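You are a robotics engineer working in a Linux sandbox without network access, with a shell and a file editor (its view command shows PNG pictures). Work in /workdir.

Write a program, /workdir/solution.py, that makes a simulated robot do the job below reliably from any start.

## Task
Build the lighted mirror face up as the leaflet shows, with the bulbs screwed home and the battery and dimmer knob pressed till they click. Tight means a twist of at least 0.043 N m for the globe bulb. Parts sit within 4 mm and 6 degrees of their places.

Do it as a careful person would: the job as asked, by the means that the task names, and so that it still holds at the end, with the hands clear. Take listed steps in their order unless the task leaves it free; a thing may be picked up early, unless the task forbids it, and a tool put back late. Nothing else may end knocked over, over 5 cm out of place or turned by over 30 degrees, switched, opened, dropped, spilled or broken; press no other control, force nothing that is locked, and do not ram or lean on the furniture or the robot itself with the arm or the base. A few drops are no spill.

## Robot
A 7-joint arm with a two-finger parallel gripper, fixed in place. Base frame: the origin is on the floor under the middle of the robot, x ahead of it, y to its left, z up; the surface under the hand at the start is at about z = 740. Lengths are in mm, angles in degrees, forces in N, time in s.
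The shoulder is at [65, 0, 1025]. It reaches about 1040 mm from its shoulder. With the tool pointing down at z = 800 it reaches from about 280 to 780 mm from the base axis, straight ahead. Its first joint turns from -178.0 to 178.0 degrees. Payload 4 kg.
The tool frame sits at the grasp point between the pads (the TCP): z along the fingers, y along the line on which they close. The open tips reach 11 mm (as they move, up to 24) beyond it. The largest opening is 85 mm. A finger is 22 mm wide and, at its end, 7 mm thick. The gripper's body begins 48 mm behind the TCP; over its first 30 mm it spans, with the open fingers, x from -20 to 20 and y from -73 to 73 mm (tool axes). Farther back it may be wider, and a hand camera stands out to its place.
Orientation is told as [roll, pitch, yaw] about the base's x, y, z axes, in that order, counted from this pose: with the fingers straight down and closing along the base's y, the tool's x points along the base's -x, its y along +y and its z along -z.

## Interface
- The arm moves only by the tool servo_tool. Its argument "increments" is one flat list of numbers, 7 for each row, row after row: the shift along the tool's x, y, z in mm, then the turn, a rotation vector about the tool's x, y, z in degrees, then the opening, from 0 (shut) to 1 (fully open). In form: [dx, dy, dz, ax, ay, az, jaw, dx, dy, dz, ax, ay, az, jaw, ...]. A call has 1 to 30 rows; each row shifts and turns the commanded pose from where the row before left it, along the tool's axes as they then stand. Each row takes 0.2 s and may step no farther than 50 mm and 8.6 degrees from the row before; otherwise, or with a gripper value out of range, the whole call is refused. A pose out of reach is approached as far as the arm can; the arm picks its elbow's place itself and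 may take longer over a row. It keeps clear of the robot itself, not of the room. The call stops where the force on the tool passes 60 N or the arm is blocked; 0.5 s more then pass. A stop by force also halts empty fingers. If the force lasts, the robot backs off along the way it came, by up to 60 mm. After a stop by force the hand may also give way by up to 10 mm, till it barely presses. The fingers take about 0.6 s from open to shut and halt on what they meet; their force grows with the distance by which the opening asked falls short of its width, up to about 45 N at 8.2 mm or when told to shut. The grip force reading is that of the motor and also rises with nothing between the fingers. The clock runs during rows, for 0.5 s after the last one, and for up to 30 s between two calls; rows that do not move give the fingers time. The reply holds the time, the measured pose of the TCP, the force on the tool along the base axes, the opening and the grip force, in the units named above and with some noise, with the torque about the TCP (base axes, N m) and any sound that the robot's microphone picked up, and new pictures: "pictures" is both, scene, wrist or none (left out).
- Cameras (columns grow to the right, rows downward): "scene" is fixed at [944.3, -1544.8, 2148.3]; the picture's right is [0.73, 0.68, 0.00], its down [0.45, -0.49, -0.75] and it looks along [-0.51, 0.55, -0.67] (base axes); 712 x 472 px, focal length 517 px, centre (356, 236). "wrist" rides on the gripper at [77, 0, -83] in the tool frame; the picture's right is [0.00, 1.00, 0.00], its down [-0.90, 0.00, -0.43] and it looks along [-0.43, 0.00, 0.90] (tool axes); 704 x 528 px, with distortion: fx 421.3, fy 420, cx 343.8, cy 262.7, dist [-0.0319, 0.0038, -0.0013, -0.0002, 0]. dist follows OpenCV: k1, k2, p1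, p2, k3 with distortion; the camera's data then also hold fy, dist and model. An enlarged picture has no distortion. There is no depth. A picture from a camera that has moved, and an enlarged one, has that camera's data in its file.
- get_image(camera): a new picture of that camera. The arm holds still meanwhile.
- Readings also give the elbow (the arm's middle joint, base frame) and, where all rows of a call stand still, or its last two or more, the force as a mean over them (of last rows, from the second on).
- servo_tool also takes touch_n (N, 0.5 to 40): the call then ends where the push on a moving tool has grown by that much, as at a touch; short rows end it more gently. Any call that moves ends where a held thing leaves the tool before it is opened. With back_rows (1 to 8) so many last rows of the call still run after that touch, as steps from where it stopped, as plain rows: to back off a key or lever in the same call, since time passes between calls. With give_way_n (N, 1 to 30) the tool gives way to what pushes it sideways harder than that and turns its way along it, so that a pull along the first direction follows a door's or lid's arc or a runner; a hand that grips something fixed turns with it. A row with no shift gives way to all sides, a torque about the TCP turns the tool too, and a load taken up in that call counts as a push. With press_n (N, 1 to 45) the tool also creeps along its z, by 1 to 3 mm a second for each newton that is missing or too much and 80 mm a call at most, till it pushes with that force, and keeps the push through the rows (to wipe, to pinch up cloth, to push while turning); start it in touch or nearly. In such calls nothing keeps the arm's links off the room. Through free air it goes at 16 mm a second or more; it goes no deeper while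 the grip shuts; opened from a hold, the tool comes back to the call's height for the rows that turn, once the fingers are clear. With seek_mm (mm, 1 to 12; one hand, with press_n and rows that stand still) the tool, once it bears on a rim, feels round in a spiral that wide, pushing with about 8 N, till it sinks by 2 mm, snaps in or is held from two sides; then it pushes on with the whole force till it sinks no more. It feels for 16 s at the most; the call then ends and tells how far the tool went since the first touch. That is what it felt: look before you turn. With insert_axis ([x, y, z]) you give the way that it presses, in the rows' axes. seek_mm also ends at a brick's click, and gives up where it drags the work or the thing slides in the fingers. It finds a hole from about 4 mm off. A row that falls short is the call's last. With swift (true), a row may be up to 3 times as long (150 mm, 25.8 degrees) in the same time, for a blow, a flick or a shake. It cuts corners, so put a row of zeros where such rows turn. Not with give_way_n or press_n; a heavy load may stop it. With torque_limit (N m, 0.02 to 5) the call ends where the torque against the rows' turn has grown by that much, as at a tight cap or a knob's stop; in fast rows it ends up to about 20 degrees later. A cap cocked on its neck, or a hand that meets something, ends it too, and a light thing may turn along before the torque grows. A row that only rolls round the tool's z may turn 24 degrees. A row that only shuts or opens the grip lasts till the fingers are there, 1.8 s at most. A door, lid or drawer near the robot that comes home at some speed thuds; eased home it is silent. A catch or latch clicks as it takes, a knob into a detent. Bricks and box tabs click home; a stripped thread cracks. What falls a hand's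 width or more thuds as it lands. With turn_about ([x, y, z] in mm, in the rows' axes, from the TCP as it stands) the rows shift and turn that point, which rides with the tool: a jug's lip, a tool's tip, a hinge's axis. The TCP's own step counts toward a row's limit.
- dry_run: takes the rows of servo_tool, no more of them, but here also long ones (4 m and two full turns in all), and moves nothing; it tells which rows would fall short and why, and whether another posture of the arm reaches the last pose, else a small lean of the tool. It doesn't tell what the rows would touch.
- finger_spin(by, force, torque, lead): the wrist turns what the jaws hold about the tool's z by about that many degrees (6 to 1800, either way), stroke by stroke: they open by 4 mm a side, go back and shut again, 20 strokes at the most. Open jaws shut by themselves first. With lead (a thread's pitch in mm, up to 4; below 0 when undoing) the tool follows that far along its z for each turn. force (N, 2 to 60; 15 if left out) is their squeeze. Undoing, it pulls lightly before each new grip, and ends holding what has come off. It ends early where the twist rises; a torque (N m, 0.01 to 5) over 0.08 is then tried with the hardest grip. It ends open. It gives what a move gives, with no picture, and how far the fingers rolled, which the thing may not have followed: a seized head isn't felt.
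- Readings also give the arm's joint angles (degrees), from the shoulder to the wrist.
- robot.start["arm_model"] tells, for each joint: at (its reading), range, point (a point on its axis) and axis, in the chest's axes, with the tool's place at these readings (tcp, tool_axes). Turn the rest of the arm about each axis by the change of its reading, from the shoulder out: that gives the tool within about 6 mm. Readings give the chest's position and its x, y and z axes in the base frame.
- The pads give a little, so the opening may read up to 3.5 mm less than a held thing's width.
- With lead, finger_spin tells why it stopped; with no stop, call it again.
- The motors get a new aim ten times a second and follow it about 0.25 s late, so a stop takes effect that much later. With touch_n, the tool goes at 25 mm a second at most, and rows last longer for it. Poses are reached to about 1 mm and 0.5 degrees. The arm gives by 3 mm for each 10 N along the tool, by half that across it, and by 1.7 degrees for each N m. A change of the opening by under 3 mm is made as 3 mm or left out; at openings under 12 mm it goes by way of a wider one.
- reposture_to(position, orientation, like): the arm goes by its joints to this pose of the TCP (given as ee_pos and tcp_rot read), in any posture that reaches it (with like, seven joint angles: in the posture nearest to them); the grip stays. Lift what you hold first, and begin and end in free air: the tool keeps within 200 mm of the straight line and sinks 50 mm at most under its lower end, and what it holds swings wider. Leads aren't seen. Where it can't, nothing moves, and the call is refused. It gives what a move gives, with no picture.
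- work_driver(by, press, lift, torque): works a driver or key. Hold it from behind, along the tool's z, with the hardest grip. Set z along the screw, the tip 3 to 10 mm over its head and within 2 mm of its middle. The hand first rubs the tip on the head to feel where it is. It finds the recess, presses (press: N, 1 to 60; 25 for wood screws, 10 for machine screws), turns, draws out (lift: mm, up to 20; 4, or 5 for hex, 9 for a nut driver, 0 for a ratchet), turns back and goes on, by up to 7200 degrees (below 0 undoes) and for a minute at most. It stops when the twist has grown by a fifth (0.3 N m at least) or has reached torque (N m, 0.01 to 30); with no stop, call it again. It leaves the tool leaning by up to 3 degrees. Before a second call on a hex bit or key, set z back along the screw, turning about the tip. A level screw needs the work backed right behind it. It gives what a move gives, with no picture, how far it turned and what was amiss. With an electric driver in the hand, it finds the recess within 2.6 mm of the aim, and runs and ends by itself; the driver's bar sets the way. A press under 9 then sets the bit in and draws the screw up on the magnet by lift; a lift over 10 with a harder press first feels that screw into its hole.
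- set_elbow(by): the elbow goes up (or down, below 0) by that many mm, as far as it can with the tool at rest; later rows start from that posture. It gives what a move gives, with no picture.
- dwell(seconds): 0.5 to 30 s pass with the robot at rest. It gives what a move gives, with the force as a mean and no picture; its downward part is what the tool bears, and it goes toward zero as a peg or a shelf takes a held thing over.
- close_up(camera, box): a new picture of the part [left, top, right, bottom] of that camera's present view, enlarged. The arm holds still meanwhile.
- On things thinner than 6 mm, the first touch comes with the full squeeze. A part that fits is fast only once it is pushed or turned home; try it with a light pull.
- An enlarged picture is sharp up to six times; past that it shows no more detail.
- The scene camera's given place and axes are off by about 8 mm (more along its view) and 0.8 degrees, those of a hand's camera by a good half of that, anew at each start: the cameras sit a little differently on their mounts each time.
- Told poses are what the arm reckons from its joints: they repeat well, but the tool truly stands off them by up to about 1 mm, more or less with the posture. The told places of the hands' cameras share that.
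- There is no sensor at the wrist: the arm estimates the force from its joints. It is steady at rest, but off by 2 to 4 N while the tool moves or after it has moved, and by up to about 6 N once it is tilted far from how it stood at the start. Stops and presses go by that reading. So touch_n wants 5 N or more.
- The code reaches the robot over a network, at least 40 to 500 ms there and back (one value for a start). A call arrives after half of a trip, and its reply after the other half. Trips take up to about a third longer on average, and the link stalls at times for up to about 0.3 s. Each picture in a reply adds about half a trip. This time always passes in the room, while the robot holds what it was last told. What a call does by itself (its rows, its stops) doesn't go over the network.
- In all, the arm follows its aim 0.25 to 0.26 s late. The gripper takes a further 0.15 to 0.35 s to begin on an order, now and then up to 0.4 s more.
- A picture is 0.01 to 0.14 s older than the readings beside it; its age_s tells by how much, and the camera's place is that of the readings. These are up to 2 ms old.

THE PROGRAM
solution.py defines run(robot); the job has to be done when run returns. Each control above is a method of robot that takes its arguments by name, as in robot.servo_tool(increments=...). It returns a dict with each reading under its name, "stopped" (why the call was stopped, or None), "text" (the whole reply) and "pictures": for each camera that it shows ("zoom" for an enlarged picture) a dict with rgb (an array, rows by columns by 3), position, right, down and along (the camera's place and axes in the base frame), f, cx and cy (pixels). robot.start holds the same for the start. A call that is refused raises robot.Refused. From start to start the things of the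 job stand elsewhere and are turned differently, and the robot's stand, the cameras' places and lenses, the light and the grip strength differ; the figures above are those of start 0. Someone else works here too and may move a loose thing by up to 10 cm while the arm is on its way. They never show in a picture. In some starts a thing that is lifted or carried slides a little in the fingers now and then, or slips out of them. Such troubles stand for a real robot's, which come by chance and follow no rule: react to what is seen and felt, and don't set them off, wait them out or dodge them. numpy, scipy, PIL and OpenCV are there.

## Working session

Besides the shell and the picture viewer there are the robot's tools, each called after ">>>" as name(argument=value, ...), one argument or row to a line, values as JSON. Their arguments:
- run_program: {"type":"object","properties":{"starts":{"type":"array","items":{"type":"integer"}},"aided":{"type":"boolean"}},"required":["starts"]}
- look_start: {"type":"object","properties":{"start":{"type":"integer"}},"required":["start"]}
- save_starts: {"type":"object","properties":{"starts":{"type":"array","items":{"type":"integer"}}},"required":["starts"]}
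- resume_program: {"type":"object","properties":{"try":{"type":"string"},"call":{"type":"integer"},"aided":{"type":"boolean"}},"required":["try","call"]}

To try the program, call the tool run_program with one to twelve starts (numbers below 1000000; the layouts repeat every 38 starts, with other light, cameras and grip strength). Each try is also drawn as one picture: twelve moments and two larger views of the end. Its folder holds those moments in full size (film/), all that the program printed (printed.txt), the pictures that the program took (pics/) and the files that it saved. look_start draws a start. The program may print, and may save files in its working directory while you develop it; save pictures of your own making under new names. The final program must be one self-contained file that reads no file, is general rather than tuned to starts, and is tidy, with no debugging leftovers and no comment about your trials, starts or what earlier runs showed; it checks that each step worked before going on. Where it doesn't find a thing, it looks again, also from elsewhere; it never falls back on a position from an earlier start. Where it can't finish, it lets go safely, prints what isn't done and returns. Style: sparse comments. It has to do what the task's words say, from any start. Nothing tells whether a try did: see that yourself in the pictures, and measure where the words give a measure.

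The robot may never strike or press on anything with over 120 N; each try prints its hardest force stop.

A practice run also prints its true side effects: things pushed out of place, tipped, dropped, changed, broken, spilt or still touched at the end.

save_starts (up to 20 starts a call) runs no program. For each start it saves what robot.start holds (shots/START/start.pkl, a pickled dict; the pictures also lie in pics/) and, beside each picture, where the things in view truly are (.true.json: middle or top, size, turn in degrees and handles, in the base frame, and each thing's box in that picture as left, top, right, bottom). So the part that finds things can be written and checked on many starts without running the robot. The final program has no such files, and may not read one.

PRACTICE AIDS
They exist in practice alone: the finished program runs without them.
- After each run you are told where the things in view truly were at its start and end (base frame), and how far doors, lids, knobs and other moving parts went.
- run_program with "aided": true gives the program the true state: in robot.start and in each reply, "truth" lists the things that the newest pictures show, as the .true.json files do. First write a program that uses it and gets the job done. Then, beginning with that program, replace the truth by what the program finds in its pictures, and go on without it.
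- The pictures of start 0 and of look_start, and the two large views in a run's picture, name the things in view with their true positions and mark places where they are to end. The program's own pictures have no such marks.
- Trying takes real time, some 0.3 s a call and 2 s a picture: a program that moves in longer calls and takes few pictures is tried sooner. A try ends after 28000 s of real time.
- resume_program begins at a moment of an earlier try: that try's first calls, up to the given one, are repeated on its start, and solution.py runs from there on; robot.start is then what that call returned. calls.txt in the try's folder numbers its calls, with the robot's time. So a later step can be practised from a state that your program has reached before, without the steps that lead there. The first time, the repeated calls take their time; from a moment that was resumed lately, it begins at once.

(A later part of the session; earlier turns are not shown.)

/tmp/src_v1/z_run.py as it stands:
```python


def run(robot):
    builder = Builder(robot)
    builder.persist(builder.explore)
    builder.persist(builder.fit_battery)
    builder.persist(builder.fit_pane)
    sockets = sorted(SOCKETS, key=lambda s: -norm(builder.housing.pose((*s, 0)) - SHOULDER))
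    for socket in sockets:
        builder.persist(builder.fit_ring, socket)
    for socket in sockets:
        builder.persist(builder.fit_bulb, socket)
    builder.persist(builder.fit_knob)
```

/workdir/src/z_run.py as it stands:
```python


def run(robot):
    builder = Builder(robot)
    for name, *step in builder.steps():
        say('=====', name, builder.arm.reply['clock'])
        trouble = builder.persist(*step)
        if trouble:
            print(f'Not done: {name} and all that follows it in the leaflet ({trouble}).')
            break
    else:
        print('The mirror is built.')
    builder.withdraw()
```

```bash
cd /workdir; ls; wc -l src/*; cat mk.sh; ls dev runs | head -120
```

```text
__pycache__
data
dev
mk.sh
pics
runs
sheet.py
shots
solution.py
src
start0
summ.py
tile.py
  178 src/a_geometry.py
  106 src/b_parts.py
  203 src/c_vision.py
   87 src/d_arm.py
  172 src/e_find.py
  226 src/f_bench.py
  226 src/g_handler.py
  376 src/h_builder.py
   13 src/z_run.py
 1587 total
#!/bin/bash
# mk.sh [main file] : debug build ; mk.sh final : clean build ; RES="021_start1 213" mk.sh : replays that log up to that call first
cd /workdir
if [ "$1" = final ]; then cat src/[a-z]_*.py | grep -v '^ *say(' > solution.py
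else cat src/[a-y]_*.py ${1:-src/z_run.py} dev/debug.py > solution.py
[ -n "$RES" ] && echo "RESUME = ('${RES% *}', ${RES#* })" >> solution.py
fi
python -m py_compile solution.py
dev:
base.py
cal0.npy
calls.py
collect.py
debug.py
ed.py
exp.py
geo.py
grab.py
hist.py
k1.py
k2.py
kin.py
lib.py
m1.py
m2.py
pop.py
run.py
sheet.py
wind1.py
wind2.py

runs:
002_start1
004_start0
005_start0
006_start0
007_start0
008_start0
009_start0
010_start0
011_start0
012_start0
013_start0
014_start0
015_start0
016_start0
017_start0
018_start0
019_start1
019_start24
019_start7
020_start22
020_start24
020_start33
021_start1
022_start1
023_start1
024_start1
024_start24
025_start1
026_start2
026_start22
026_start33
026_start36
```

```bash
cd /workdir; cat src/a_geometry.py src/b_parts.py src/d_arm.py
```

```text
"""Builds the lighted mirror: battery, pane, trim rings, bulbs and dimmer knob, in the leaflet's order."""
from functools import cached_property
from itertools import combinations, product

import cv2
import numpy as np
from scipy.ndimage import map_coordinates
from scipy.optimize import least_squares
from scipy.spatial.transform import Rotation

X, Y, Z = np.eye(3)


class Trouble(Exception):
    pass


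# ---------------------------------------------------------------- geometry (mm, degrees)

def norm(v):
    return np.linalg.norm(v, axis=-1)


def unit(v):
    return v / np.maximum(norm(v), 1e-9)[..., None]


def wrap(degrees):
    return (degrees + 180) % 360 - 180


def angle(a, b):
    return np.degrees(np.arctan2(norm(np.cross(a, b)), np.dot(a, b)))


def bearing(v):
    return np.degrees(np.arctan2(v[1], v[0]))


def toward(degrees):
    return np.array([np.cos(np.radians(degrees)), np.sin(np.radians(degrees)), 0])


def turn(vector):
    return Rotation.from_rotvec(vector, degrees=True).as_matrix()


def turn_of(R):
    return Rotation.from_matrix(R).as_rotvec(degrees=True)


def swing(a, b):
    """The shortest turn that takes direction a to b."""
    return unit(np.cross(a, b) + 1e-7 * X) * angle(a, b)


def hand(heading, lean=0, way=0):
    """Tool axes with the camera on the side `heading` and the fingers leaning toward `way`."""
    return turn(lean * np.cross(toward(way), Z)) @ turn(heading * Z) @ np.diag([1, -1, -1])


def heading_and_tilt(R):
    tilt = swing(-Z, R[:, 2])
    return bearing(turn(-tilt) @ R[:, 0]), tilt


class Pose:
    def __init__(self, p=(0, 0, 0), R=np.eye(3)):
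        self.p, self.R = np.array(p, float), R

    def __call__(self, points):
        return np.asarray(points) @ self.R.T + self.p

    def __matmul__(self, other):
        return Pose(self(other.p), self.R @ other.R)

    def local(self, points):
        return (points - self.p) @ self.R

    def inverse(self):
        return Pose(-self.p @ self.R, self.R.T)

    def moved(self, shift):
        return Pose(self.p + shift, self.R)

    def back(self, distance):
        return self.moved(-distance * self.R[:, 2])


# A curve is an array of (point, tangent) pairs.

def circle(r, at, count=32):
    t = np.arange(count) * 2 * np.pi / count
    out = np.c_[np.cos(t), np.sin(t), 0 * t]
    return np.stack([r * out + at, np.cross(Z, out)], 1)


def line(a, b, count):
    points = np.linspace(a, b, count + 2)[1:-1]
    return np.stack([points, np.tile(unit(np.subtract(b, a)), (count, 1))], 1)


def polygon(corners, z, step):
    ends = np.c_[corners, np.full(len(corners), z)].astype(float)
    return np.concatenate([line(a, b, max(2, int(norm(b - a) / step))) for a, b in zip(ends, np.roll(ends, 1, 0))])


def rectangle(x0, x1, y0, y1, z, step):
    return polygon([(x0, y0), (x1, y0), (x1, y1), (x0, y1)], z, step)


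NO_CURVE = np.zeros((0, 2, 3))


class Box:
    def __init__(self, x0, x1, y0, y1, z0, z1):
        self.middle = np.array([x1 + x0, y1 + y0, z1 + z0]) / 2
        self.half = np.array([x1 - x0, y1 - y0, z1 - z0]) / 2

    def distance(self, q):
        d = np.abs(q - self.middle) - self.half
        return norm(np.maximum(d, 0)) + np.minimum(d.max(-1), 0)

    def silhouette(self, eye):
        return NO_CURVE


class Hollowed(Box):
    def __init__(self, body, *holes):
        self.body, self.holes = body, holes

    def distance(self, q):
        return np.max([self.body.distance(q), *[-hole.distance(q) for hole in self.holes]], axis=0)


class Ball:
    def __init__(self, r, at=(0, 0, 0)):
        self.r, self.at = r, np.array(at)

    def distance(self, q):
        return norm(q - self.at) - self.r

    def silhouette(self, eye):
        k = self.r / norm(eye - self.at)
        return circle(self.r * np.sqrt(1 - k * k), self.r * k * Z, 48) @ turn(swing(Z, eye - self.at)).T + [self.at, 0 * Z]


class Cone:
    """A cut cone or cylinder along z, hollow if it has a bore."""

    def __init__(self, r0, z0, r1, z1, bore=0, at=(0, 0)):
        self.r0, self.z0, self.r1, self.z1, self.bore, self.at = r0, z0, r1, z1, bore, np.array([*at, 0])
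        self.outward, self.upward = unit(np.array([z1 - z0, r0 - r1]))

    def distance(self, q):
        r, z = norm((q - self.at)[..., :2]), q[..., 2]
        side = (r - self.r0) * self.outward + (z - self.z0) * self.upward
        if self.bore:
            side = np.maximum(side, self.bore - r)
        cap = np.maximum(self.z0 - z, z - self.z1)
        return np.hypot(np.maximum(side, 0), np.maximum(cap, 0)) + np.minimum(np.maximum(side, cap), 0)

    def silhouette(self, eye):
        eye = eye - self.at
        cosine = (self.r0 - self.upward / self.outward * (eye[2] - self.z0)) / max(norm(eye[:2]), 1e-6)
        if abs(cosine) > 0.95 or angle(eye, Z) < 12:
            return NO_CURVE
        ways = [toward(bearing(eye) + side * np.degrees(np.arccos(cosine))) for side in (1, -1)]
        count = int((self.z1 - self.z0) / 3) + 1
        return np.concatenate([line(self.at + self.r0 * w + self.z0 * Z, self.at + self.r1 * w + self.z1 * Z, count)
                               for w in ways])


class Thread(Cone):
    """Too shiny to show a steady outline."""

    def silhouette(self, eye):
        return NO_CURVE

# ---------------------------------------------------------------- the parts of the kit

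class Shape:
    def __init__(self, name, size, solids, edges, spheres=()):
        self.name, self.size, self.solids = name, size, solids
        self.edges = np.concatenate([NO_CURVE, *edges])
        self.spheres = np.array([(*p, 0) for p in self.edges[::3, 0]] + list(spheres))


SOCKETS = [(x, y) for x in (-105, 105) for y in (68, 0, -68)]
SOCKET_TOP, SHAFT_TOP, GLOBE_HOME, PANE_THICKNESS = 22, 12, 44, 3
SHAFT, POCKET = (0, -74), (0, 10)
POCKET_RIM = np.add(POCKET, [(36, 23.5), (15, 23.5), (15, 43), (-15, 43), (-15, 23.5), (-36, 23.5),
                             (-36, -23.5), (-15, -23.5), (-15, -43), (15, -43), (15, -23.5), (36, -23.5)])
TRAY_HOLES = [(x, y, 0) for x in (-70, 0, 70) for y in (-35, 35)]


def housing_with(bulbs):
    """The housing with bulbs home in these sockets."""
    body = Hollowed(Box(-125, 125, -95, 95, -40, 0), Box(-36, 36, -13.5, 33.5, -18, 9), Box(-15, 15, -33, 53, -14, 9))
    sockets = [Cone(10.5, 0, 10.5, SOCKET_TOP, at=s) for s in SOCKETS]
    rims = [circle(r, (*s, z), 16) for s in SOCKETS if s not in bulbs for r, z in ((10.5, 0), (10.1, 21.9), (7.85, 22.2))]
    return Shape('housing', 170,
                 [body, Cone(3, 0, 3, SHAFT_TOP, at=SHAFT), *sockets, *[Ball(18.8, (*s, GLOBE_HOME)) for s in bulbs]],
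                 [rectangle(-125, 125, -95, 95, 0, 14), polygon(POCKET_RIM, 0, 7), circle(3, (*SHAFT, SHAFT_TOP), 10), *rims])


# Flat parts have their origin in the middle of their top, small parts in their middle, the bulb in its globe's.
HOUSING = housing_with(())
PANE = Shape('pane', 180, [Box(-140, 140, -110, 110, -PANE_THICKNESS, 0)],
             [rectangle(-140, 140, -110, 110, 0, 10), circle(7.4, (*SHAFT, 0), 12),
              *[circle(11.5, (*s, 0), 20) for s in SOCKETS]])
TRAY = Shape('tray', 110, [Box(-90, 90, -55, 55, -15, 0)],
             [rectangle(-90, 90, -55, 55, 0, 10), *[circle(7.75, h, 12) for h in TRAY_HOLES]])
# In the tray's frame: the mat, the pane's rails, and the space beyond the end of the bench.
BOARD = Shape('board', 2000, [Box(-695, 185, -220, 80, -21, -15), Box(-627, -475, -117, -9, -15, 9),
                              Box(-999, -860, -999, 999, -99, 999)], [])
LEAFLET = Shape('leaflet', 400, [Box(-212, 212, 0, 305, -200, 0)], [rectangle(-212, 212, 0, 305, 0, 10)])
BATTERY = Shape('battery', 45, [Box(-35, 35, -22.5, 22.5, -8, 8)],
                [rectangle(-34.6, 34.6, -22.1, 22.1, 7.6, 4), rectangle(-15.3, 15.3, -17.3, 17.3, 8.1, 3)])
RING = Shape('ring', 20, [Cone(17.5, -7, 17.5, 7, bore=12)],
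             [circle(r, z * Z) for r in (17.5, 12) for z in (7, -7)])
KNOB = Shape('knob', 16, [Cone(12.9, -8, 12.9, 6.8), Cone(12.9, 6.8, 11.7, 8)],
             [circle(12.9, 6.8 * Z), circle(12.9, -7 * Z), circle(11.7, 8 * Z, 16)])
BULB = Shape('bulb', 36, [Ball(18.8), Cone(10.2, -21.8, 15.8, -10.5), Thread(6.6, -35, 6.6, -21.8)],
             [circle(10.1, -21.8 * Z)], [(0, 0, 0, 19), (0, 0, -25, 6.6), (0, 0, -29.5, 6.6)])
GLOBE = Shape('globe', 20, BULB.solids[:1], [])
SOCKET = Shape('socket', 25, [Cone(10.5, 0, 10.5, SOCKET_TOP)], [circle(10.5, 0 * Z), circle(10.5, 21 * Z)])
KIT = {BATTERY: 1, BULB: 6, RING: 6, KNOB: 1}


class Thing:
    def __init__(self, shape, pose):
        self.shape, self.pose = shape, pose

    def distance(self, points):
        q = self.pose.local(points)
        return np.min([solid.distance(q) for solid in self.shape.solids], axis=0)

    def gap(self, other):
        return (other.distance(self.pose(self.shape.spheres[:, :3])) - self.shape.spheres[:, 3]).min()

    def outline(self, eye, others=()):
        """Its edges and silhouettes that show from `eye`, in its own frame."""
        curve = np.concatenate([self.shape.edges, *[s.silhouette(self.pose.local(eye)) for s in self.shape.solids]])
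        points = self.pose(curve[:, 0])
        rays = unit(eye - points)
        blockers = [self, *[t for t in others if t is not self and t.may_hide(self, eye)]]
        travelled, hidden = np.full(len(points), 0.8), np.zeros(len(points), bool)
        for _ in range(22):
            gap = np.min([t.distance(points + rays * travelled[:, None]) for t in blockers], axis=0)
            hidden |= gap < -0.2
            travelled = np.minimum(travelled + np.maximum(gap, 1.2), norm(eye - points))
        return curve[~hidden]

    def may_hide(self, other, eye):
        way = np.linspace(other.pose.p, eye, 12)
        return self.distance(way).min() < other.shape.size + 15


def fingertip(width):
    """How far the fingertips reach beyond the TCP at this opening."""
    return np.sqrt(57.5 ** 2 - (width / 2 - 5.5) ** 2) - 33


def finger(width, side):
    """Spheres (x, y, z, r) that fill one finger with its linkage."""
    y, tip = width / 2, fingertip(width)
    swung = np.radians(39 - 46 * width / 85)
    knuckle = np.array([30.6 + 31.7 * np.cos(swung), -83.5 + 31.7 * np.sin(swung)])
    joint = np.array([y + 25.5, tip - 51])
    spheres = [(x, y + dy, tip - dz, 1.5) for x in (-9.5, -3, 3, 9.5) for dy in (1.5, 6) for dz in (1.5, 7, 13, 20, 28)]
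    spheres += [(x, y + dy, tip - dz, r) for x in (-6, 6) for dy, dz, r in ((7, 24, 5), (9, 33, 7), (16, 43, 8))]
    spheres += [(x, *yz, 8) for x in (-6, 6) for yz in np.linspace(joint, knuckle, 4)]
    spheres += [(x, *yz, 8) for x in (-12, 12) for yz in np.linspace((y + 7.5, tip - 44), (13, -77), 4)]
    return np.array(spheres) * (1, side, 1, 1)


WRIST = np.array([(0, y, -72, 22) for y in (-20, 0, 20)] + [(0, 0, -z, 46) for z in range(112, 340, 28)]
                 + [(79, 0, -90, 22), (55, 0, -112, 16)] + [(55, y, -185, 24) for y in (-30, 0, 30)], float)


def gripper(width):
    return np.concatenate([finger(width, 1), finger(width, -1), WRIST])


# ---------------------------------------------------------------- the arm

SHOULDER = np.array([60, 0, 1025])
UPPER_ARM, FOREARM, WRIST_TO_TCP = 421, 314, 309.5


def roll(pose):
    """About what the last joint reads at this pose."""
    return wrap(heading_and_tilt(pose.R)[0] - bearing(pose.back(WRIST_TO_TCP).p - SHOULDER))


def ease(pose):
    """How far the pose is from the limits of reach and wrist bend, in about degrees; below 0 it is beyond them."""
    span = pose.back(WRIST_TO_TCP).p - SHOULDER
    length = norm(span)
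    room = min(UPPER_ARM + FOREARM - 2 - length, length - 255) / 2
    if room < 0:
        return room
    bend = np.degrees(np.arccos((FOREARM ** 2 + length ** 2 - UPPER_ARM ** 2) / (2 * FOREARM * length)))
    forearm = turn(bend * unit(np.cross(Z, span))) @ span
    return min(room, 115 - angle(forearm, pose.R[:, 2]))


class Arm:
    def __init__(self, robot):
        self.robot, self.jaw, self.clicks = robot, 85, 0
        self.note(robot.start)

    def note(self, reply):
        R = Rotation.from_euler('xyz', reply['tcp_rot'], degrees=True).as_matrix() @ np.diag([-1, 1, -1])
        self.reply, self.pose, self.width = reply, Pose(reply['ee_pos'], R), reply['grip_width']
        self.clicks += 'heard: snap' in reply.get('text', '')
        return reply

    def rows(self, path, step, sweep, start=None):
        rows, here = [], start or self.pose
        for goal in path:
            shift, spin = goal.p - here.p, turn_of(here.R.T @ goal.R)
            n = int(max(norm(shift) / step, norm(spin) / sweep)) + 1
            rows += [[*(shift / n @ here.R @ turn(spin * k / n)), *(spin / n), self.jaw / 85] for k in range(n)]
            here = goal
        return rows

    def send(self, rows, **options):
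        for i in range(0, len(rows), 30):
            reply = self.note(self.robot.servo_tool(increments=np.ravel(rows[i:i + 30]).tolist(), **options))
            if reply['stopped'] or 'out of reach' in reply['text']:
                return False
        return True

    def move(self, *path, step=45, sweep=8, start=None, **options):
        """Go through these poses in straight lines; tells whether it got to the end."""
        return self.send(self.rows(path, step, sweep, start), **options)

    def stay(self, count=1, **options):
        return self.send([[0] * 6 + [self.jaw / 85]] * count, **options)

    @property
    def holding(self):
        return self.width > self.jaw + 1.5

    def grip(self, jaw):
        self.jaw = jaw
        self.stay()

    def reaches(self, path):
        rows = self.rows(path, 400, 45)
        if len(rows) > 30:
            return False
        try:
            return 'every row is in reach' in self.robot.dry_run(increments=np.ravel(rows).tolist())['text']
        except self.robot.Refused:
            return False

    def glides(self, goal, rise):
        """Arched paths to the goal, turning the hand one way round or the other, the likelier first."""
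        (h0, tilt0), (h1, tilt1) = heading_and_tilt(self.pose.R), heading_and_tilt(goal.R)
        now = self.reply['joint angles'][6]
        now += wrap(roll(self.pose) - now)
        ends = [roll(goal)] + [roll(goal) - np.sign(roll(goal)) * 360] * int(abs(roll(goal)) > 130)
        for end in sorted(ends, key=lambda e: abs(e) + abs(e - now) / 4):
            sweep = end - now + wrap(h1 - h0 - end + now)
            n = int(max(norm(goal.p - self.pose.p) / 70, abs(sweep) / 25, norm(tilt1 - tilt0) / 15, 3 * (rise > 0))) + 1
            yield [Pose(self.pose.p + t * (goal.p - self.pose.p) + rise * min(1, 4 * t, 4 - 4 * t) * Z,
                        turn(tilt0 + t * (tilt1 - tilt0)) @ hand(h0 + t * sweep)) for t in np.arange(1, n + 1) / n]
```

```bash
cd /workdir; cat src/c_vision.py src/e_find.py
```

```text
# ---------------------------------------------------------------- seeing

def camera_pose(picture):
    axes = np.array([picture['right'], picture['down'], picture['along']], float).T
    return Pose(picture['position'], Rotation.from_matrix(axes).as_matrix())


class Camera:
    """The wrist camera's told place on the tool, and the correction found for it."""

    def __init__(self, mount):
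        self.mount, self.correction, self.doubt = mount, Pose(), 5


class View:
    def __init__(self, picture, camera, width):
        self.camera, self.width, self.told = camera, width, camera_pose(picture)
        self.tool = self.told @ camera.mount.inverse()
        self.rgb = picture['rgb']
        self.focal = np.array([picture['f'], picture.get('fy', picture['f'])])
        self.centre = np.array([picture['cx'], picture['cy']]) - 0.5
        self.lens = np.array(picture.get('dist', np.zeros(5)), float)
        self.mask_fingers(camera.doubt)

    @property
    def pose(self):
        return self.told @ self.camera.correction

    def project(self, points, pose=None):
        q = (pose or self.pose).local(points)
        depth = np.maximum(q[..., 2], 1)
        x, y = np.clip(q[..., 0] / depth, -2, 2), np.clip(q[..., 1] / depth, -2, 2)
        k1, k2, p1, p2, k3 = self.lens
        r = x * x + y * y
        g = 1 + r * (k1 + r * (k2 + r * k3)) + 2 * (p1 * y + p2 * x)
        return np.stack([x * g + p2 * r, y * g + p1 * r], -1) * self.focal + self.centre

    def cast(self, pixels, z):
        """Where these pixels' rays meet the level z."""
        flat = cv2.undistortPoints(((pixels - self.centre) / self.focal).reshape(-1, 1, 2), np.eye(3), self.lens)[:, 0]
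        rays = np.c_[flat, np.ones(len(flat))] @ self.pose.R.T
        return self.pose.p + rays * (z - self.pose.p[2]) / np.minimum(rays[:, 2:], -1e-3)

    def frames(self, point, margin=0):
        uv = self.project(point)
        return (uv > -margin).all() and (uv < np.add(self.rgb.shape[1::-1], margin)).all()

    def scale(self, point):
        return self.focal[0] / max(self.pose.local(point)[2], 50)

    def mask_fingers(self, margin):
        mask = np.zeros(self.rgb.shape[:2], np.uint8)
        mask[3:-3, 3:-3] = 1
        corners = np.array(list(product((-1, 1), repeat=3)))
        for side in (1, -1):
            spheres = finger(self.width, side)
            for part in (spheres[:44], spheres[42:46], spheres[44:][spheres[44:, 2] > -50]):
                points = (part[:, None, :3] + corners * (part[:, 3, None, None] + margin)).reshape(-1, 3)
                cv2.fillConvexPoly(mask, cv2.convexHull(self.project(self.tool(points)).astype(np.int32)), 0)
        self.clear = mask.astype(bool)

    def pixel(self, uv):
        rows, columns = self.rgb.shape[:2]
        return np.clip(uv[..., 1] + 0.5, 0, rows - 1).astype(int), np.clip(uv[..., 0] + 0.5, 0, columns - 1).astype(int)

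    def colours(self, points):
        pixels = self.pixel(self.project(points))
        return self.rgb[pixels][self.clear[pixels]].astype(float)

    def slopes(self, blur):
        """Colour gradients along x and y, relative to the brightness nearby."""
        image = cv2.GaussianBlur(self.rgb.astype(np.float32), (0, 0), blur)
        level = cv2.GaussianBlur(image.mean(2), (0, 0), 3)[..., None] + 50
        return [cv2.Sobel(image, -1, dx, 1 - dx) * (blur / 8) / level for dx in (1, 0)]

    @cached_property
    def sharp(self):
        return np.dstack(self.slopes(0.8)).astype(np.float16)

    @cached_property
    def grain(self):
        """Per pixel, the edge direction doubled, as a complex number that is small where there is no clear edge."""
        gx, gy = self.slopes(1.1)
        xx, yy, xy = (gx * gx).sum(2), (gy * gy).sum(2), (gx * gy).sum(2)
        field = np.dstack([xx - yy, 2 * xy]) / (xx + yy + 0.025 ** 2)[..., None]
        return cv2.GaussianBlur(field, (0, 0), 0.8).view(np.complex64)[..., 0] * self.clear

    def trace(self, pose, curve):
        """Pixels and normals of a curve."""
        uv = self.project(pose(curve[:, 0]))
        along = unit(self.project(pose(curve[:, 0] + 0.05 * curve[:, 1])) - uv)
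        return uv, along[:, ::-1] * (1, -1)

    def edges(self, uv, normals, reach):
        """Along each normal the likeliest edge within about `reach` pixels: its offset and its clearness, 0 to 1."""
        steps = np.arange(-np.ceil(2 * reach + 1), np.ceil(2 * reach + 1.1), 0.5)
        spots = uv[:, None] + normals[:, None] * steps[:, None]
        corner = np.floor(spots)
        share, g = spots - corner, 0
        for offset in product((0, 1), repeat=2):
            g = g + self.sharp[self.pixel(corner + offset)] * np.prod(np.where(offset, share, 1 - share), -1)[..., None]
        nx, ny = normals.T[:, :, None, None]
        across, along = norm(g[..., :3] * nx + g[..., 3:] * ny), norm(g[..., :3] * ny - g[..., 3:] * nx)
        a, b, c = across[:, :-2], across[:, 1:-1], across[:, 2:]
        strength = np.maximum(b - 1.5 * along[:, 1:-1], 0) * ((b >= a) & (b > c))
        clearness = strength ** 2 / (strength ** 2 + 0.02 ** 2)
        offsets = steps[1:-1] + 0.25 * (a - c) / np.minimum(a - 2 * b + c, -1e-9)
        best = np.arange(len(uv)), (clearness * strength ** 0.25 * np.exp(-0.5 * (steps[1:-1] / reach) ** 2)).argmax(1)
        return np.clip(offsets[best], -99, 99), clearness[best]


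def shown(thing, view, others=()):
    curve = thing.outline(view.pose.p, others)
    return curve[view.clear[view.pixel(view.project(thing.pose(curve[:, 0])))]]


def scan(thing, views, shifts, others=()):
    """How well the thing's outline meets the views' edges after each of these small shifts, up to 1."""
    total, seen, most = 0, 0, 1
    for view in views:
        curve = thing.outline(view.pose.p, others)
        uv, normals = view.trace(thing.pose, curve)
        drift = np.array([view.trace(thing.pose.moved(axis), curve)[0] - uv for axis in (X, Y, Z)], np.float32)
        pixels = view.pixel(np.tensordot(shifts.astype(np.float32), drift, 1) + uv.astype(np.float32))
        total = total + (view.grain[pixels] @ np.conj((normals @ [1, 1j]) ** 2).astype(np.complex64)).real
        seen, most = seen + view.clear[pixels].sum(1), max(most, len(curve))
    return total / np.maximum(seen, 0.7 * most)


def sightings(shape, view, places, floor):
    """The spots, best first, within 30 mm of these poses where the shape's outline scores above `floor`."""
    found = []
    for place in places:
        if view.frames(place.p, 30 * view.scale(place.p)):
            shifts = grid(31, np.clip(2.4 / view.scale(place.p), 1, 2))
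            scores = scan(Thing(shape, place), [view], shifts @ place.R.T)
            found += [(scores[i], place.moved(place.R @ shifts[i])) for i in np.argsort(-scores)[:60] if scores[i] > floor]
    kept = []
    for score, pose in sorted(found, key=lambda f: -f[0]):
        if all(norm(pose.p - other.p) > 14 for _, other in kept):
            kept.append((score, pose))
    return kept


def grid(reach, step):
    ticks = np.arange(-(reach // step), reach // step + 1) * step
    return np.array(list(product(ticks, ticks, [0])), float)


def matches(thing, view, curve, reach):
    uv, normals = view.trace(thing.pose, curve)
    offsets, clearness = view.edges(uv, normals, reach)
    return uv + normals * offsets[:, None], normals, clearness


def fit(thing, views, shift, spin, others=(), reach=2.5, free_camera=False):
    """Pull the thing's outline onto the edges within about `reach` mm.

    `shift` and `spin` say how far it is likely to be off, along and about its own axes.
    """
    start, camera = thing.pose, views[0].camera
    spread = np.r_[np.broadcast_to(shift, 3), np.broadcast_to(spin, 3), [5, 5, 5, 1, 1, 1] * free_camera]
    x = np.zeros(len(spread))

    def settle(x):
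        d = x * spread
        thing.pose = start @ Pose(d[:3], turn(d[3:6]))
        if free_camera:
            camera.correction = Pose(d[6:9], turn(d[9:]))

    def misses(x):
        settle(x)
        return np.concatenate([((view.project(thing.pose(curve[:, 0])) - spots) * normals).sum(1) * weights
                               for view, curve, spots, normals, weights in pairs] + [0.5 * x])

    for stage, share in enumerate((1, 0.7, 0.5, 0.3, 0.2, 0.15)):
        if stage in (0, 3):
            curves = [shown(thing, view, others) for view in views]
        pairs = []
        for view, curve in zip(views, curves):
            pixels = max(reach * share * view.scale(thing.pose.p), 1.2)
            spots, normals, clearness = matches(thing, view, curve, pixels)
            miss = ((view.project(thing.pose(curve[:, 0])) - spots) * normals).sum(1)
            pairs.append((view, curve, spots, normals, np.sqrt(clearness / (1 + (1.5 * miss / pixels) ** 2))))
        x = least_squares(misses, x, max_nfev=3).x
        settle(x)
    return agreement(thing, views, others)


def support(thing, views, others=(), slack=0.25):
    """For each visible point of the thing's outline, how well it lies on an edge, 0 to 1."""
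    shares = []
    for view in views:
        pixels = 0.6 + slack * view.scale(thing.pose.p)
        offsets, clearness = view.edges(*view.trace(thing.pose, shown(thing, view, others)), pixels)
        shares.append(clearness * np.exp(-0.5 * (offsets / pixels) ** 2))
    return np.concatenate(shares)


def agreement(thing, views, others=()):
    shares = support(thing, views, others)
    return shares.sum() / max(len(shares), 30)

# ---------------------------------------------------------------- finding things

TABLE = 740
CELLS = list(product(range(-510, 600, 60), range(-210, 340, 60)))


def mat_middle(views):
    """Roughly where the teal mat lies within reach, or None."""
    for view in views:
        r, g, b = cv2.GaussianBlur(view.rgb, (0, 0), 1).astype(float).transpose(2, 0, 1)
        pixels = np.argwhere((g > 1.12 * r + 4) & (b > 0.98 * r) & (b < 1.15 * g))[:, ::-1]
        if len(pixels) > 100:
            spots = view.cast(pixels, TABLE)
            spots = spots[norm(spots[:, :2]) < 1000]
            if len(spots) > 100:
                return np.percentile(spots, (5, 95), axis=0).mean(0)


def disc(centre, r, R=np.eye(3)):
    return np.concatenate([circle(k * r, 0 * Z, int(20 * k))[:, 0] for k in (0.3, 0.65, 1)]) @ R.T + centre


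def find_housing(view, level):
    """The housing, told by its pattern of dark sockets on white."""
    below = view.cast(view.centre[None], level)[0]
    sockets = []
    for _, pose in sightings(SOCKET, view, [Pose(below + cell) for cell in grid(360, 60)], 0.4):
        body, around = view.colours(disc(pose(11 * Z), 6)), view.colours(pose(circle(19, 0 * Z)[:, 0]))
        if len(body) and len(around) and np.median(body) < 0.55 * np.median(around.min(1)):
            sockets.append(pose.p)
    sockets, model, guesses = np.array(sockets[:14]), np.c_[SOCKETS, np.zeros(6)], []
    for (a, b), (m, n) in product(combinations(sockets, 2), product(model, model)):
        if abs(norm(b - a) / max(norm(n - m), 1) - 1) < 0.08:
            R = turn((bearing(b - a) - bearing(n - m)) * Z)
            pose = Pose((a + b - R @ (m + n)) / 2, R)
            misses = norm(pose(model)[:, None] - sockets).min(1)
            if (misses < 9).sum() >= 4 and R[:, 1] @ (pose.p - SHOULDER) > 0:
                guesses.append((np.minimum(misses, 9).sum(), pose))
    for _, pose in sorted(guesses, key=lambda g: g[0])[:3]:
        housing = Thing(HOUSING, pose)
        if fit(housing, [view], 10, (1, 1, 3), reach=6) > 0.5:
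            return housing


def find_large(shape, views, hint, reach, yaws, others):
    """The best match of a large outline around `hint`, with its agreement."""
    views = sorted(views, key=lambda view: -len(shown(Thing(shape, hint), view)))[:6]
    shifts, best = grid(30, 2), (-1, hint)
    for cell, yaw in product(grid(reach, 60), yaws):
        place = Pose(hint.p + cell, turn(yaw * Z) @ hint.R)
        scores = scan(Thing(shape, place), views, shifts)
        best = max(best, (scores.max(), place.moved(shifts[scores.argmax()])), key=lambda b: b[0])
    thing = Thing(shape, best[1])
    return thing, fit(thing, views, 4, 1, others, reach=4)



def coloured_like(shape, pose, view):
    """Bulbs are evenly light, the knob is evenly dark, the battery is blue, and a ring is none of these."""
    spots = {KNOB: disc(8 * Z, 9), BATTERY: np.r_[disc((27, 0, 8), 6), disc((-27, 0, 8), 6)]}.get(shape, disc(0, 13))
    colours = view.colours(pose(spots))
    if len(colours) < 10:
        return False
    typical, (dim, bright) = np.median(colours, 0), np.percentile(colours.mean(1), (15, 85))
    light = dim > max(100, 0.65 * bright) and typical.min() > 0.6 * typical.max()
    dark = bright < min(170, 1.6 * dim + 8) and typical.min() > 0.5 * typical.max()
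    return {BULB: light, KNOB: dark, BATTERY: blue(typical), RING: not light}[shape]


def blue(rgb):
    return (rgb[..., 2] > 1.3 * rgb[..., 0] + 5) & (rgb[..., 2] > 1.13 * rgb[..., 1] + 3)


def guesses(shape, view, frame, cells):
    """Scored poses at which one picture suggests this kind of part, on a floor 6 mm above `frame` or on `frame` itself."""
    if shape is BATTERY:
        mask = cv2.morphologyEx(blue(cv2.blur(view.rgb, (3, 3))).astype(np.uint8), cv2.MORPH_CLOSE, np.ones((5, 5)))
        blobs, _ = cv2.findContours(cv2.dilate(mask * view.clear, np.ones((3, 3))), cv2.RETR_EXTERNAL, cv2.CHAIN_APPROX_NONE)
        for blob in filter(lambda b: cv2.contourArea(b) > 150, blobs):
            middle, sides, yaw = cv2.minAreaRect(view.cast(blob[:, 0], frame.p[2] + 20)[:, :2].astype(np.float32))
            if min(sides) > 20 and max(sides) < 110:
                yield sides[0] * sides[1], Pose((*middle, frame.p[2] + 13), turn((yaw + 90 * (sides[1] > sides[0])) * Z))
    else:
        places = [frame @ Pose((*cell, 31 if shape is BULB else 12)) for cell in cells]
        yield from sightings(GLOBE if shape is BULB else shape, view, places, 0.55)


def best_views(thing, views, others):
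    views = [view for view in views if view.frames(thing.pose.p, 10)]
    return sorted(views, key=lambda v: -len(shown(thing, v, others)) * v.scale(thing.pose.p))[:4]


def neck_score(bulb, views):
    """Evidence for the neck where it sticks out beside the globe: edges around it, the globe's colour within."""
    total = 0
    for view in views:
        eye = bulb.pose.local(view.pose.p)
        curve = np.concatenate([BULB.edges[::2], BULB.solids[1].silhouette(eye)])
        curve = curve[norm(np.cross(curve[:, 0], unit(eye))) > 20]
        uv, normals = view.trace(bulb.pose, curve)
        total += (view.grain[view.pixel(uv)] @ np.conj((normals @ [1, 1j]) ** 2)).real
        rim = unit(curve[:, 0] - np.outer(curve[:, 0] @ unit(eye), unit(eye))) * 16.5
        inner, outer = (view.pixel(view.project(bulb.pose(points))) for points in (rim, curve[:, 0] * (0.8, 0.8, 0.97)))
        change = norm(view.rgb[inner].astype(float) - view.rgb[outer]) / (norm(view.rgb[inner].astype(float)) + 30)
        total -= (np.clip(4 * change - 0.3, 0, 1) * view.clear[outer]).sum()
    return total


def evidence(thing, views, others, slack=0.25):
    return (support(thing, views, others, slack) - 0.3).sum()


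def best_fit(shape, poses, views, others, reach):
    """Slide the shape from each of these poses onto the edges; the one that ends up best."""
    shifts, tries = grid(reach, 1), [Thing(shape, pose) for pose in poses]
    for attempt in tries:
        attempt.pose = attempt.pose.moved(shifts[(scan(attempt, views, shifts, others) - 0.003 * norm(shifts)).argmax()])
    tries = sorted(tries, key=lambda t: -evidence(t, views, others, 1))[:2]
    for attempt in tries:
        spin = 0.5 if shape in (GLOBE, BULB) and attempt.pose.R[2, 2] > 0.99 else 6
        fit(attempt, views, 2, (spin, spin, 6 if shape is BATTERY else 0.01), others)
    best = max(tries, key=lambda t: evidence(t, views, others))
    if shape in (GLOBE, BULB):
        return best.pose
    level = Thing(shape, Pose(best.pose.p, turn(bearing(best.pose.R[:, 0]) * Z)))
    fit(level, views, 2, (0.01, 0.01, 2 if shape is BATTERY else 0.01), others)
    say('   level', shape.name, best.pose.p, angle(best.pose.R[:, 2], Z), evidence(best, views, others), evidence(level, views, others), len(support(best, views, others)))
    return (level if evidence(level, views, others) > 0.85 * evidence(best, views, others) else best).pose


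def refine(thing, views, others, reach, depth):
    """Fit a small part that is within about `reach` mm sideways and `depth` mm in height of its pose."""
    others, poses = [t for t in others if t is not thing], [thing.pose.moved(z * Z) for z in range(-depth, depth + 1, 3)]
    if thing.shape is BULB:
        centre, reach = best_fit(GLOBE, [Pose(pose.p) for pose in poses], views, others, reach).p, 5
        poses = [Pose(centre + z * Z, R) for R in bulb_turns(centre, views, others) for z in (0, -4)]
    thing.pose = best_fit(thing.shape, poses, views, others, reach)
    return confirmed(thing, views, others)


def bulb_turns(centre, views, others):
    """The likeliest ways for a bulb to point, given the centre of its globe."""
    for thing in others:
        if thing.shape is TRAY and norm(np.add(TRAY_HOLES, 22 * Z) - thing.pose.local(centre)).min() < 7:
            return [np.eye(3)]
    bulbs = []
    for tilt in (68, 98):
        around = [Thing(BULB, Pose(centre, turn(a * Z) @ turn(tilt * Y))) for a in range(0, 360, 8)]
        bulbs += sorted(around, key=lambda b: -neck_score(b, views))[:5]
    way = bearing(max(bulbs, key=lambda b: evidence(b, views, others, 0.6)).pose.R[:, 2])
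    return [turn(way * Z) @ turn(tilt * Y) for tilt in (68, 84, 100, 120, 138)]


def confirmed(thing, views, others):
    score = agreement(thing, views, others)
    return score * (score > 0.42) * any(coloured_like(thing.shape, thing.pose, view) for view in views)


def find_small(shape, views, floors, known):
    """Parts of this kind that are not among the known things, the clearest first."""
    found, hints = [], [(*g, view) for view in views for floor in floors for g in guesses(shape, view, *floor)]
    for _, pose, view in sorted(hints, key=lambda hint: -hint[0]):
        others = known + [thing for _, thing in found]
        ray = np.linspace(pose.p, view.pose.p, 60)
        if coloured_like(shape, pose, view) and all(
                norm(ray - t.pose.p).min() > 17 if t.shape in KIT else t.distance(ray[1:]).min() > 0 for t in others):
            thing = Thing(shape, pose)
            score = refine(thing, best_views(thing, views, others), others, 14, 15 if shape is BULB else 3)
            if score and all((t.shape is TRAY or thing.gap(t) > -5) and norm(t.pose.p - thing.pose.p) > 24 for t in others):
                found.append((score, thing))
    return [thing for _, thing in sorted(found, key=lambda f: -f[0])]
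```

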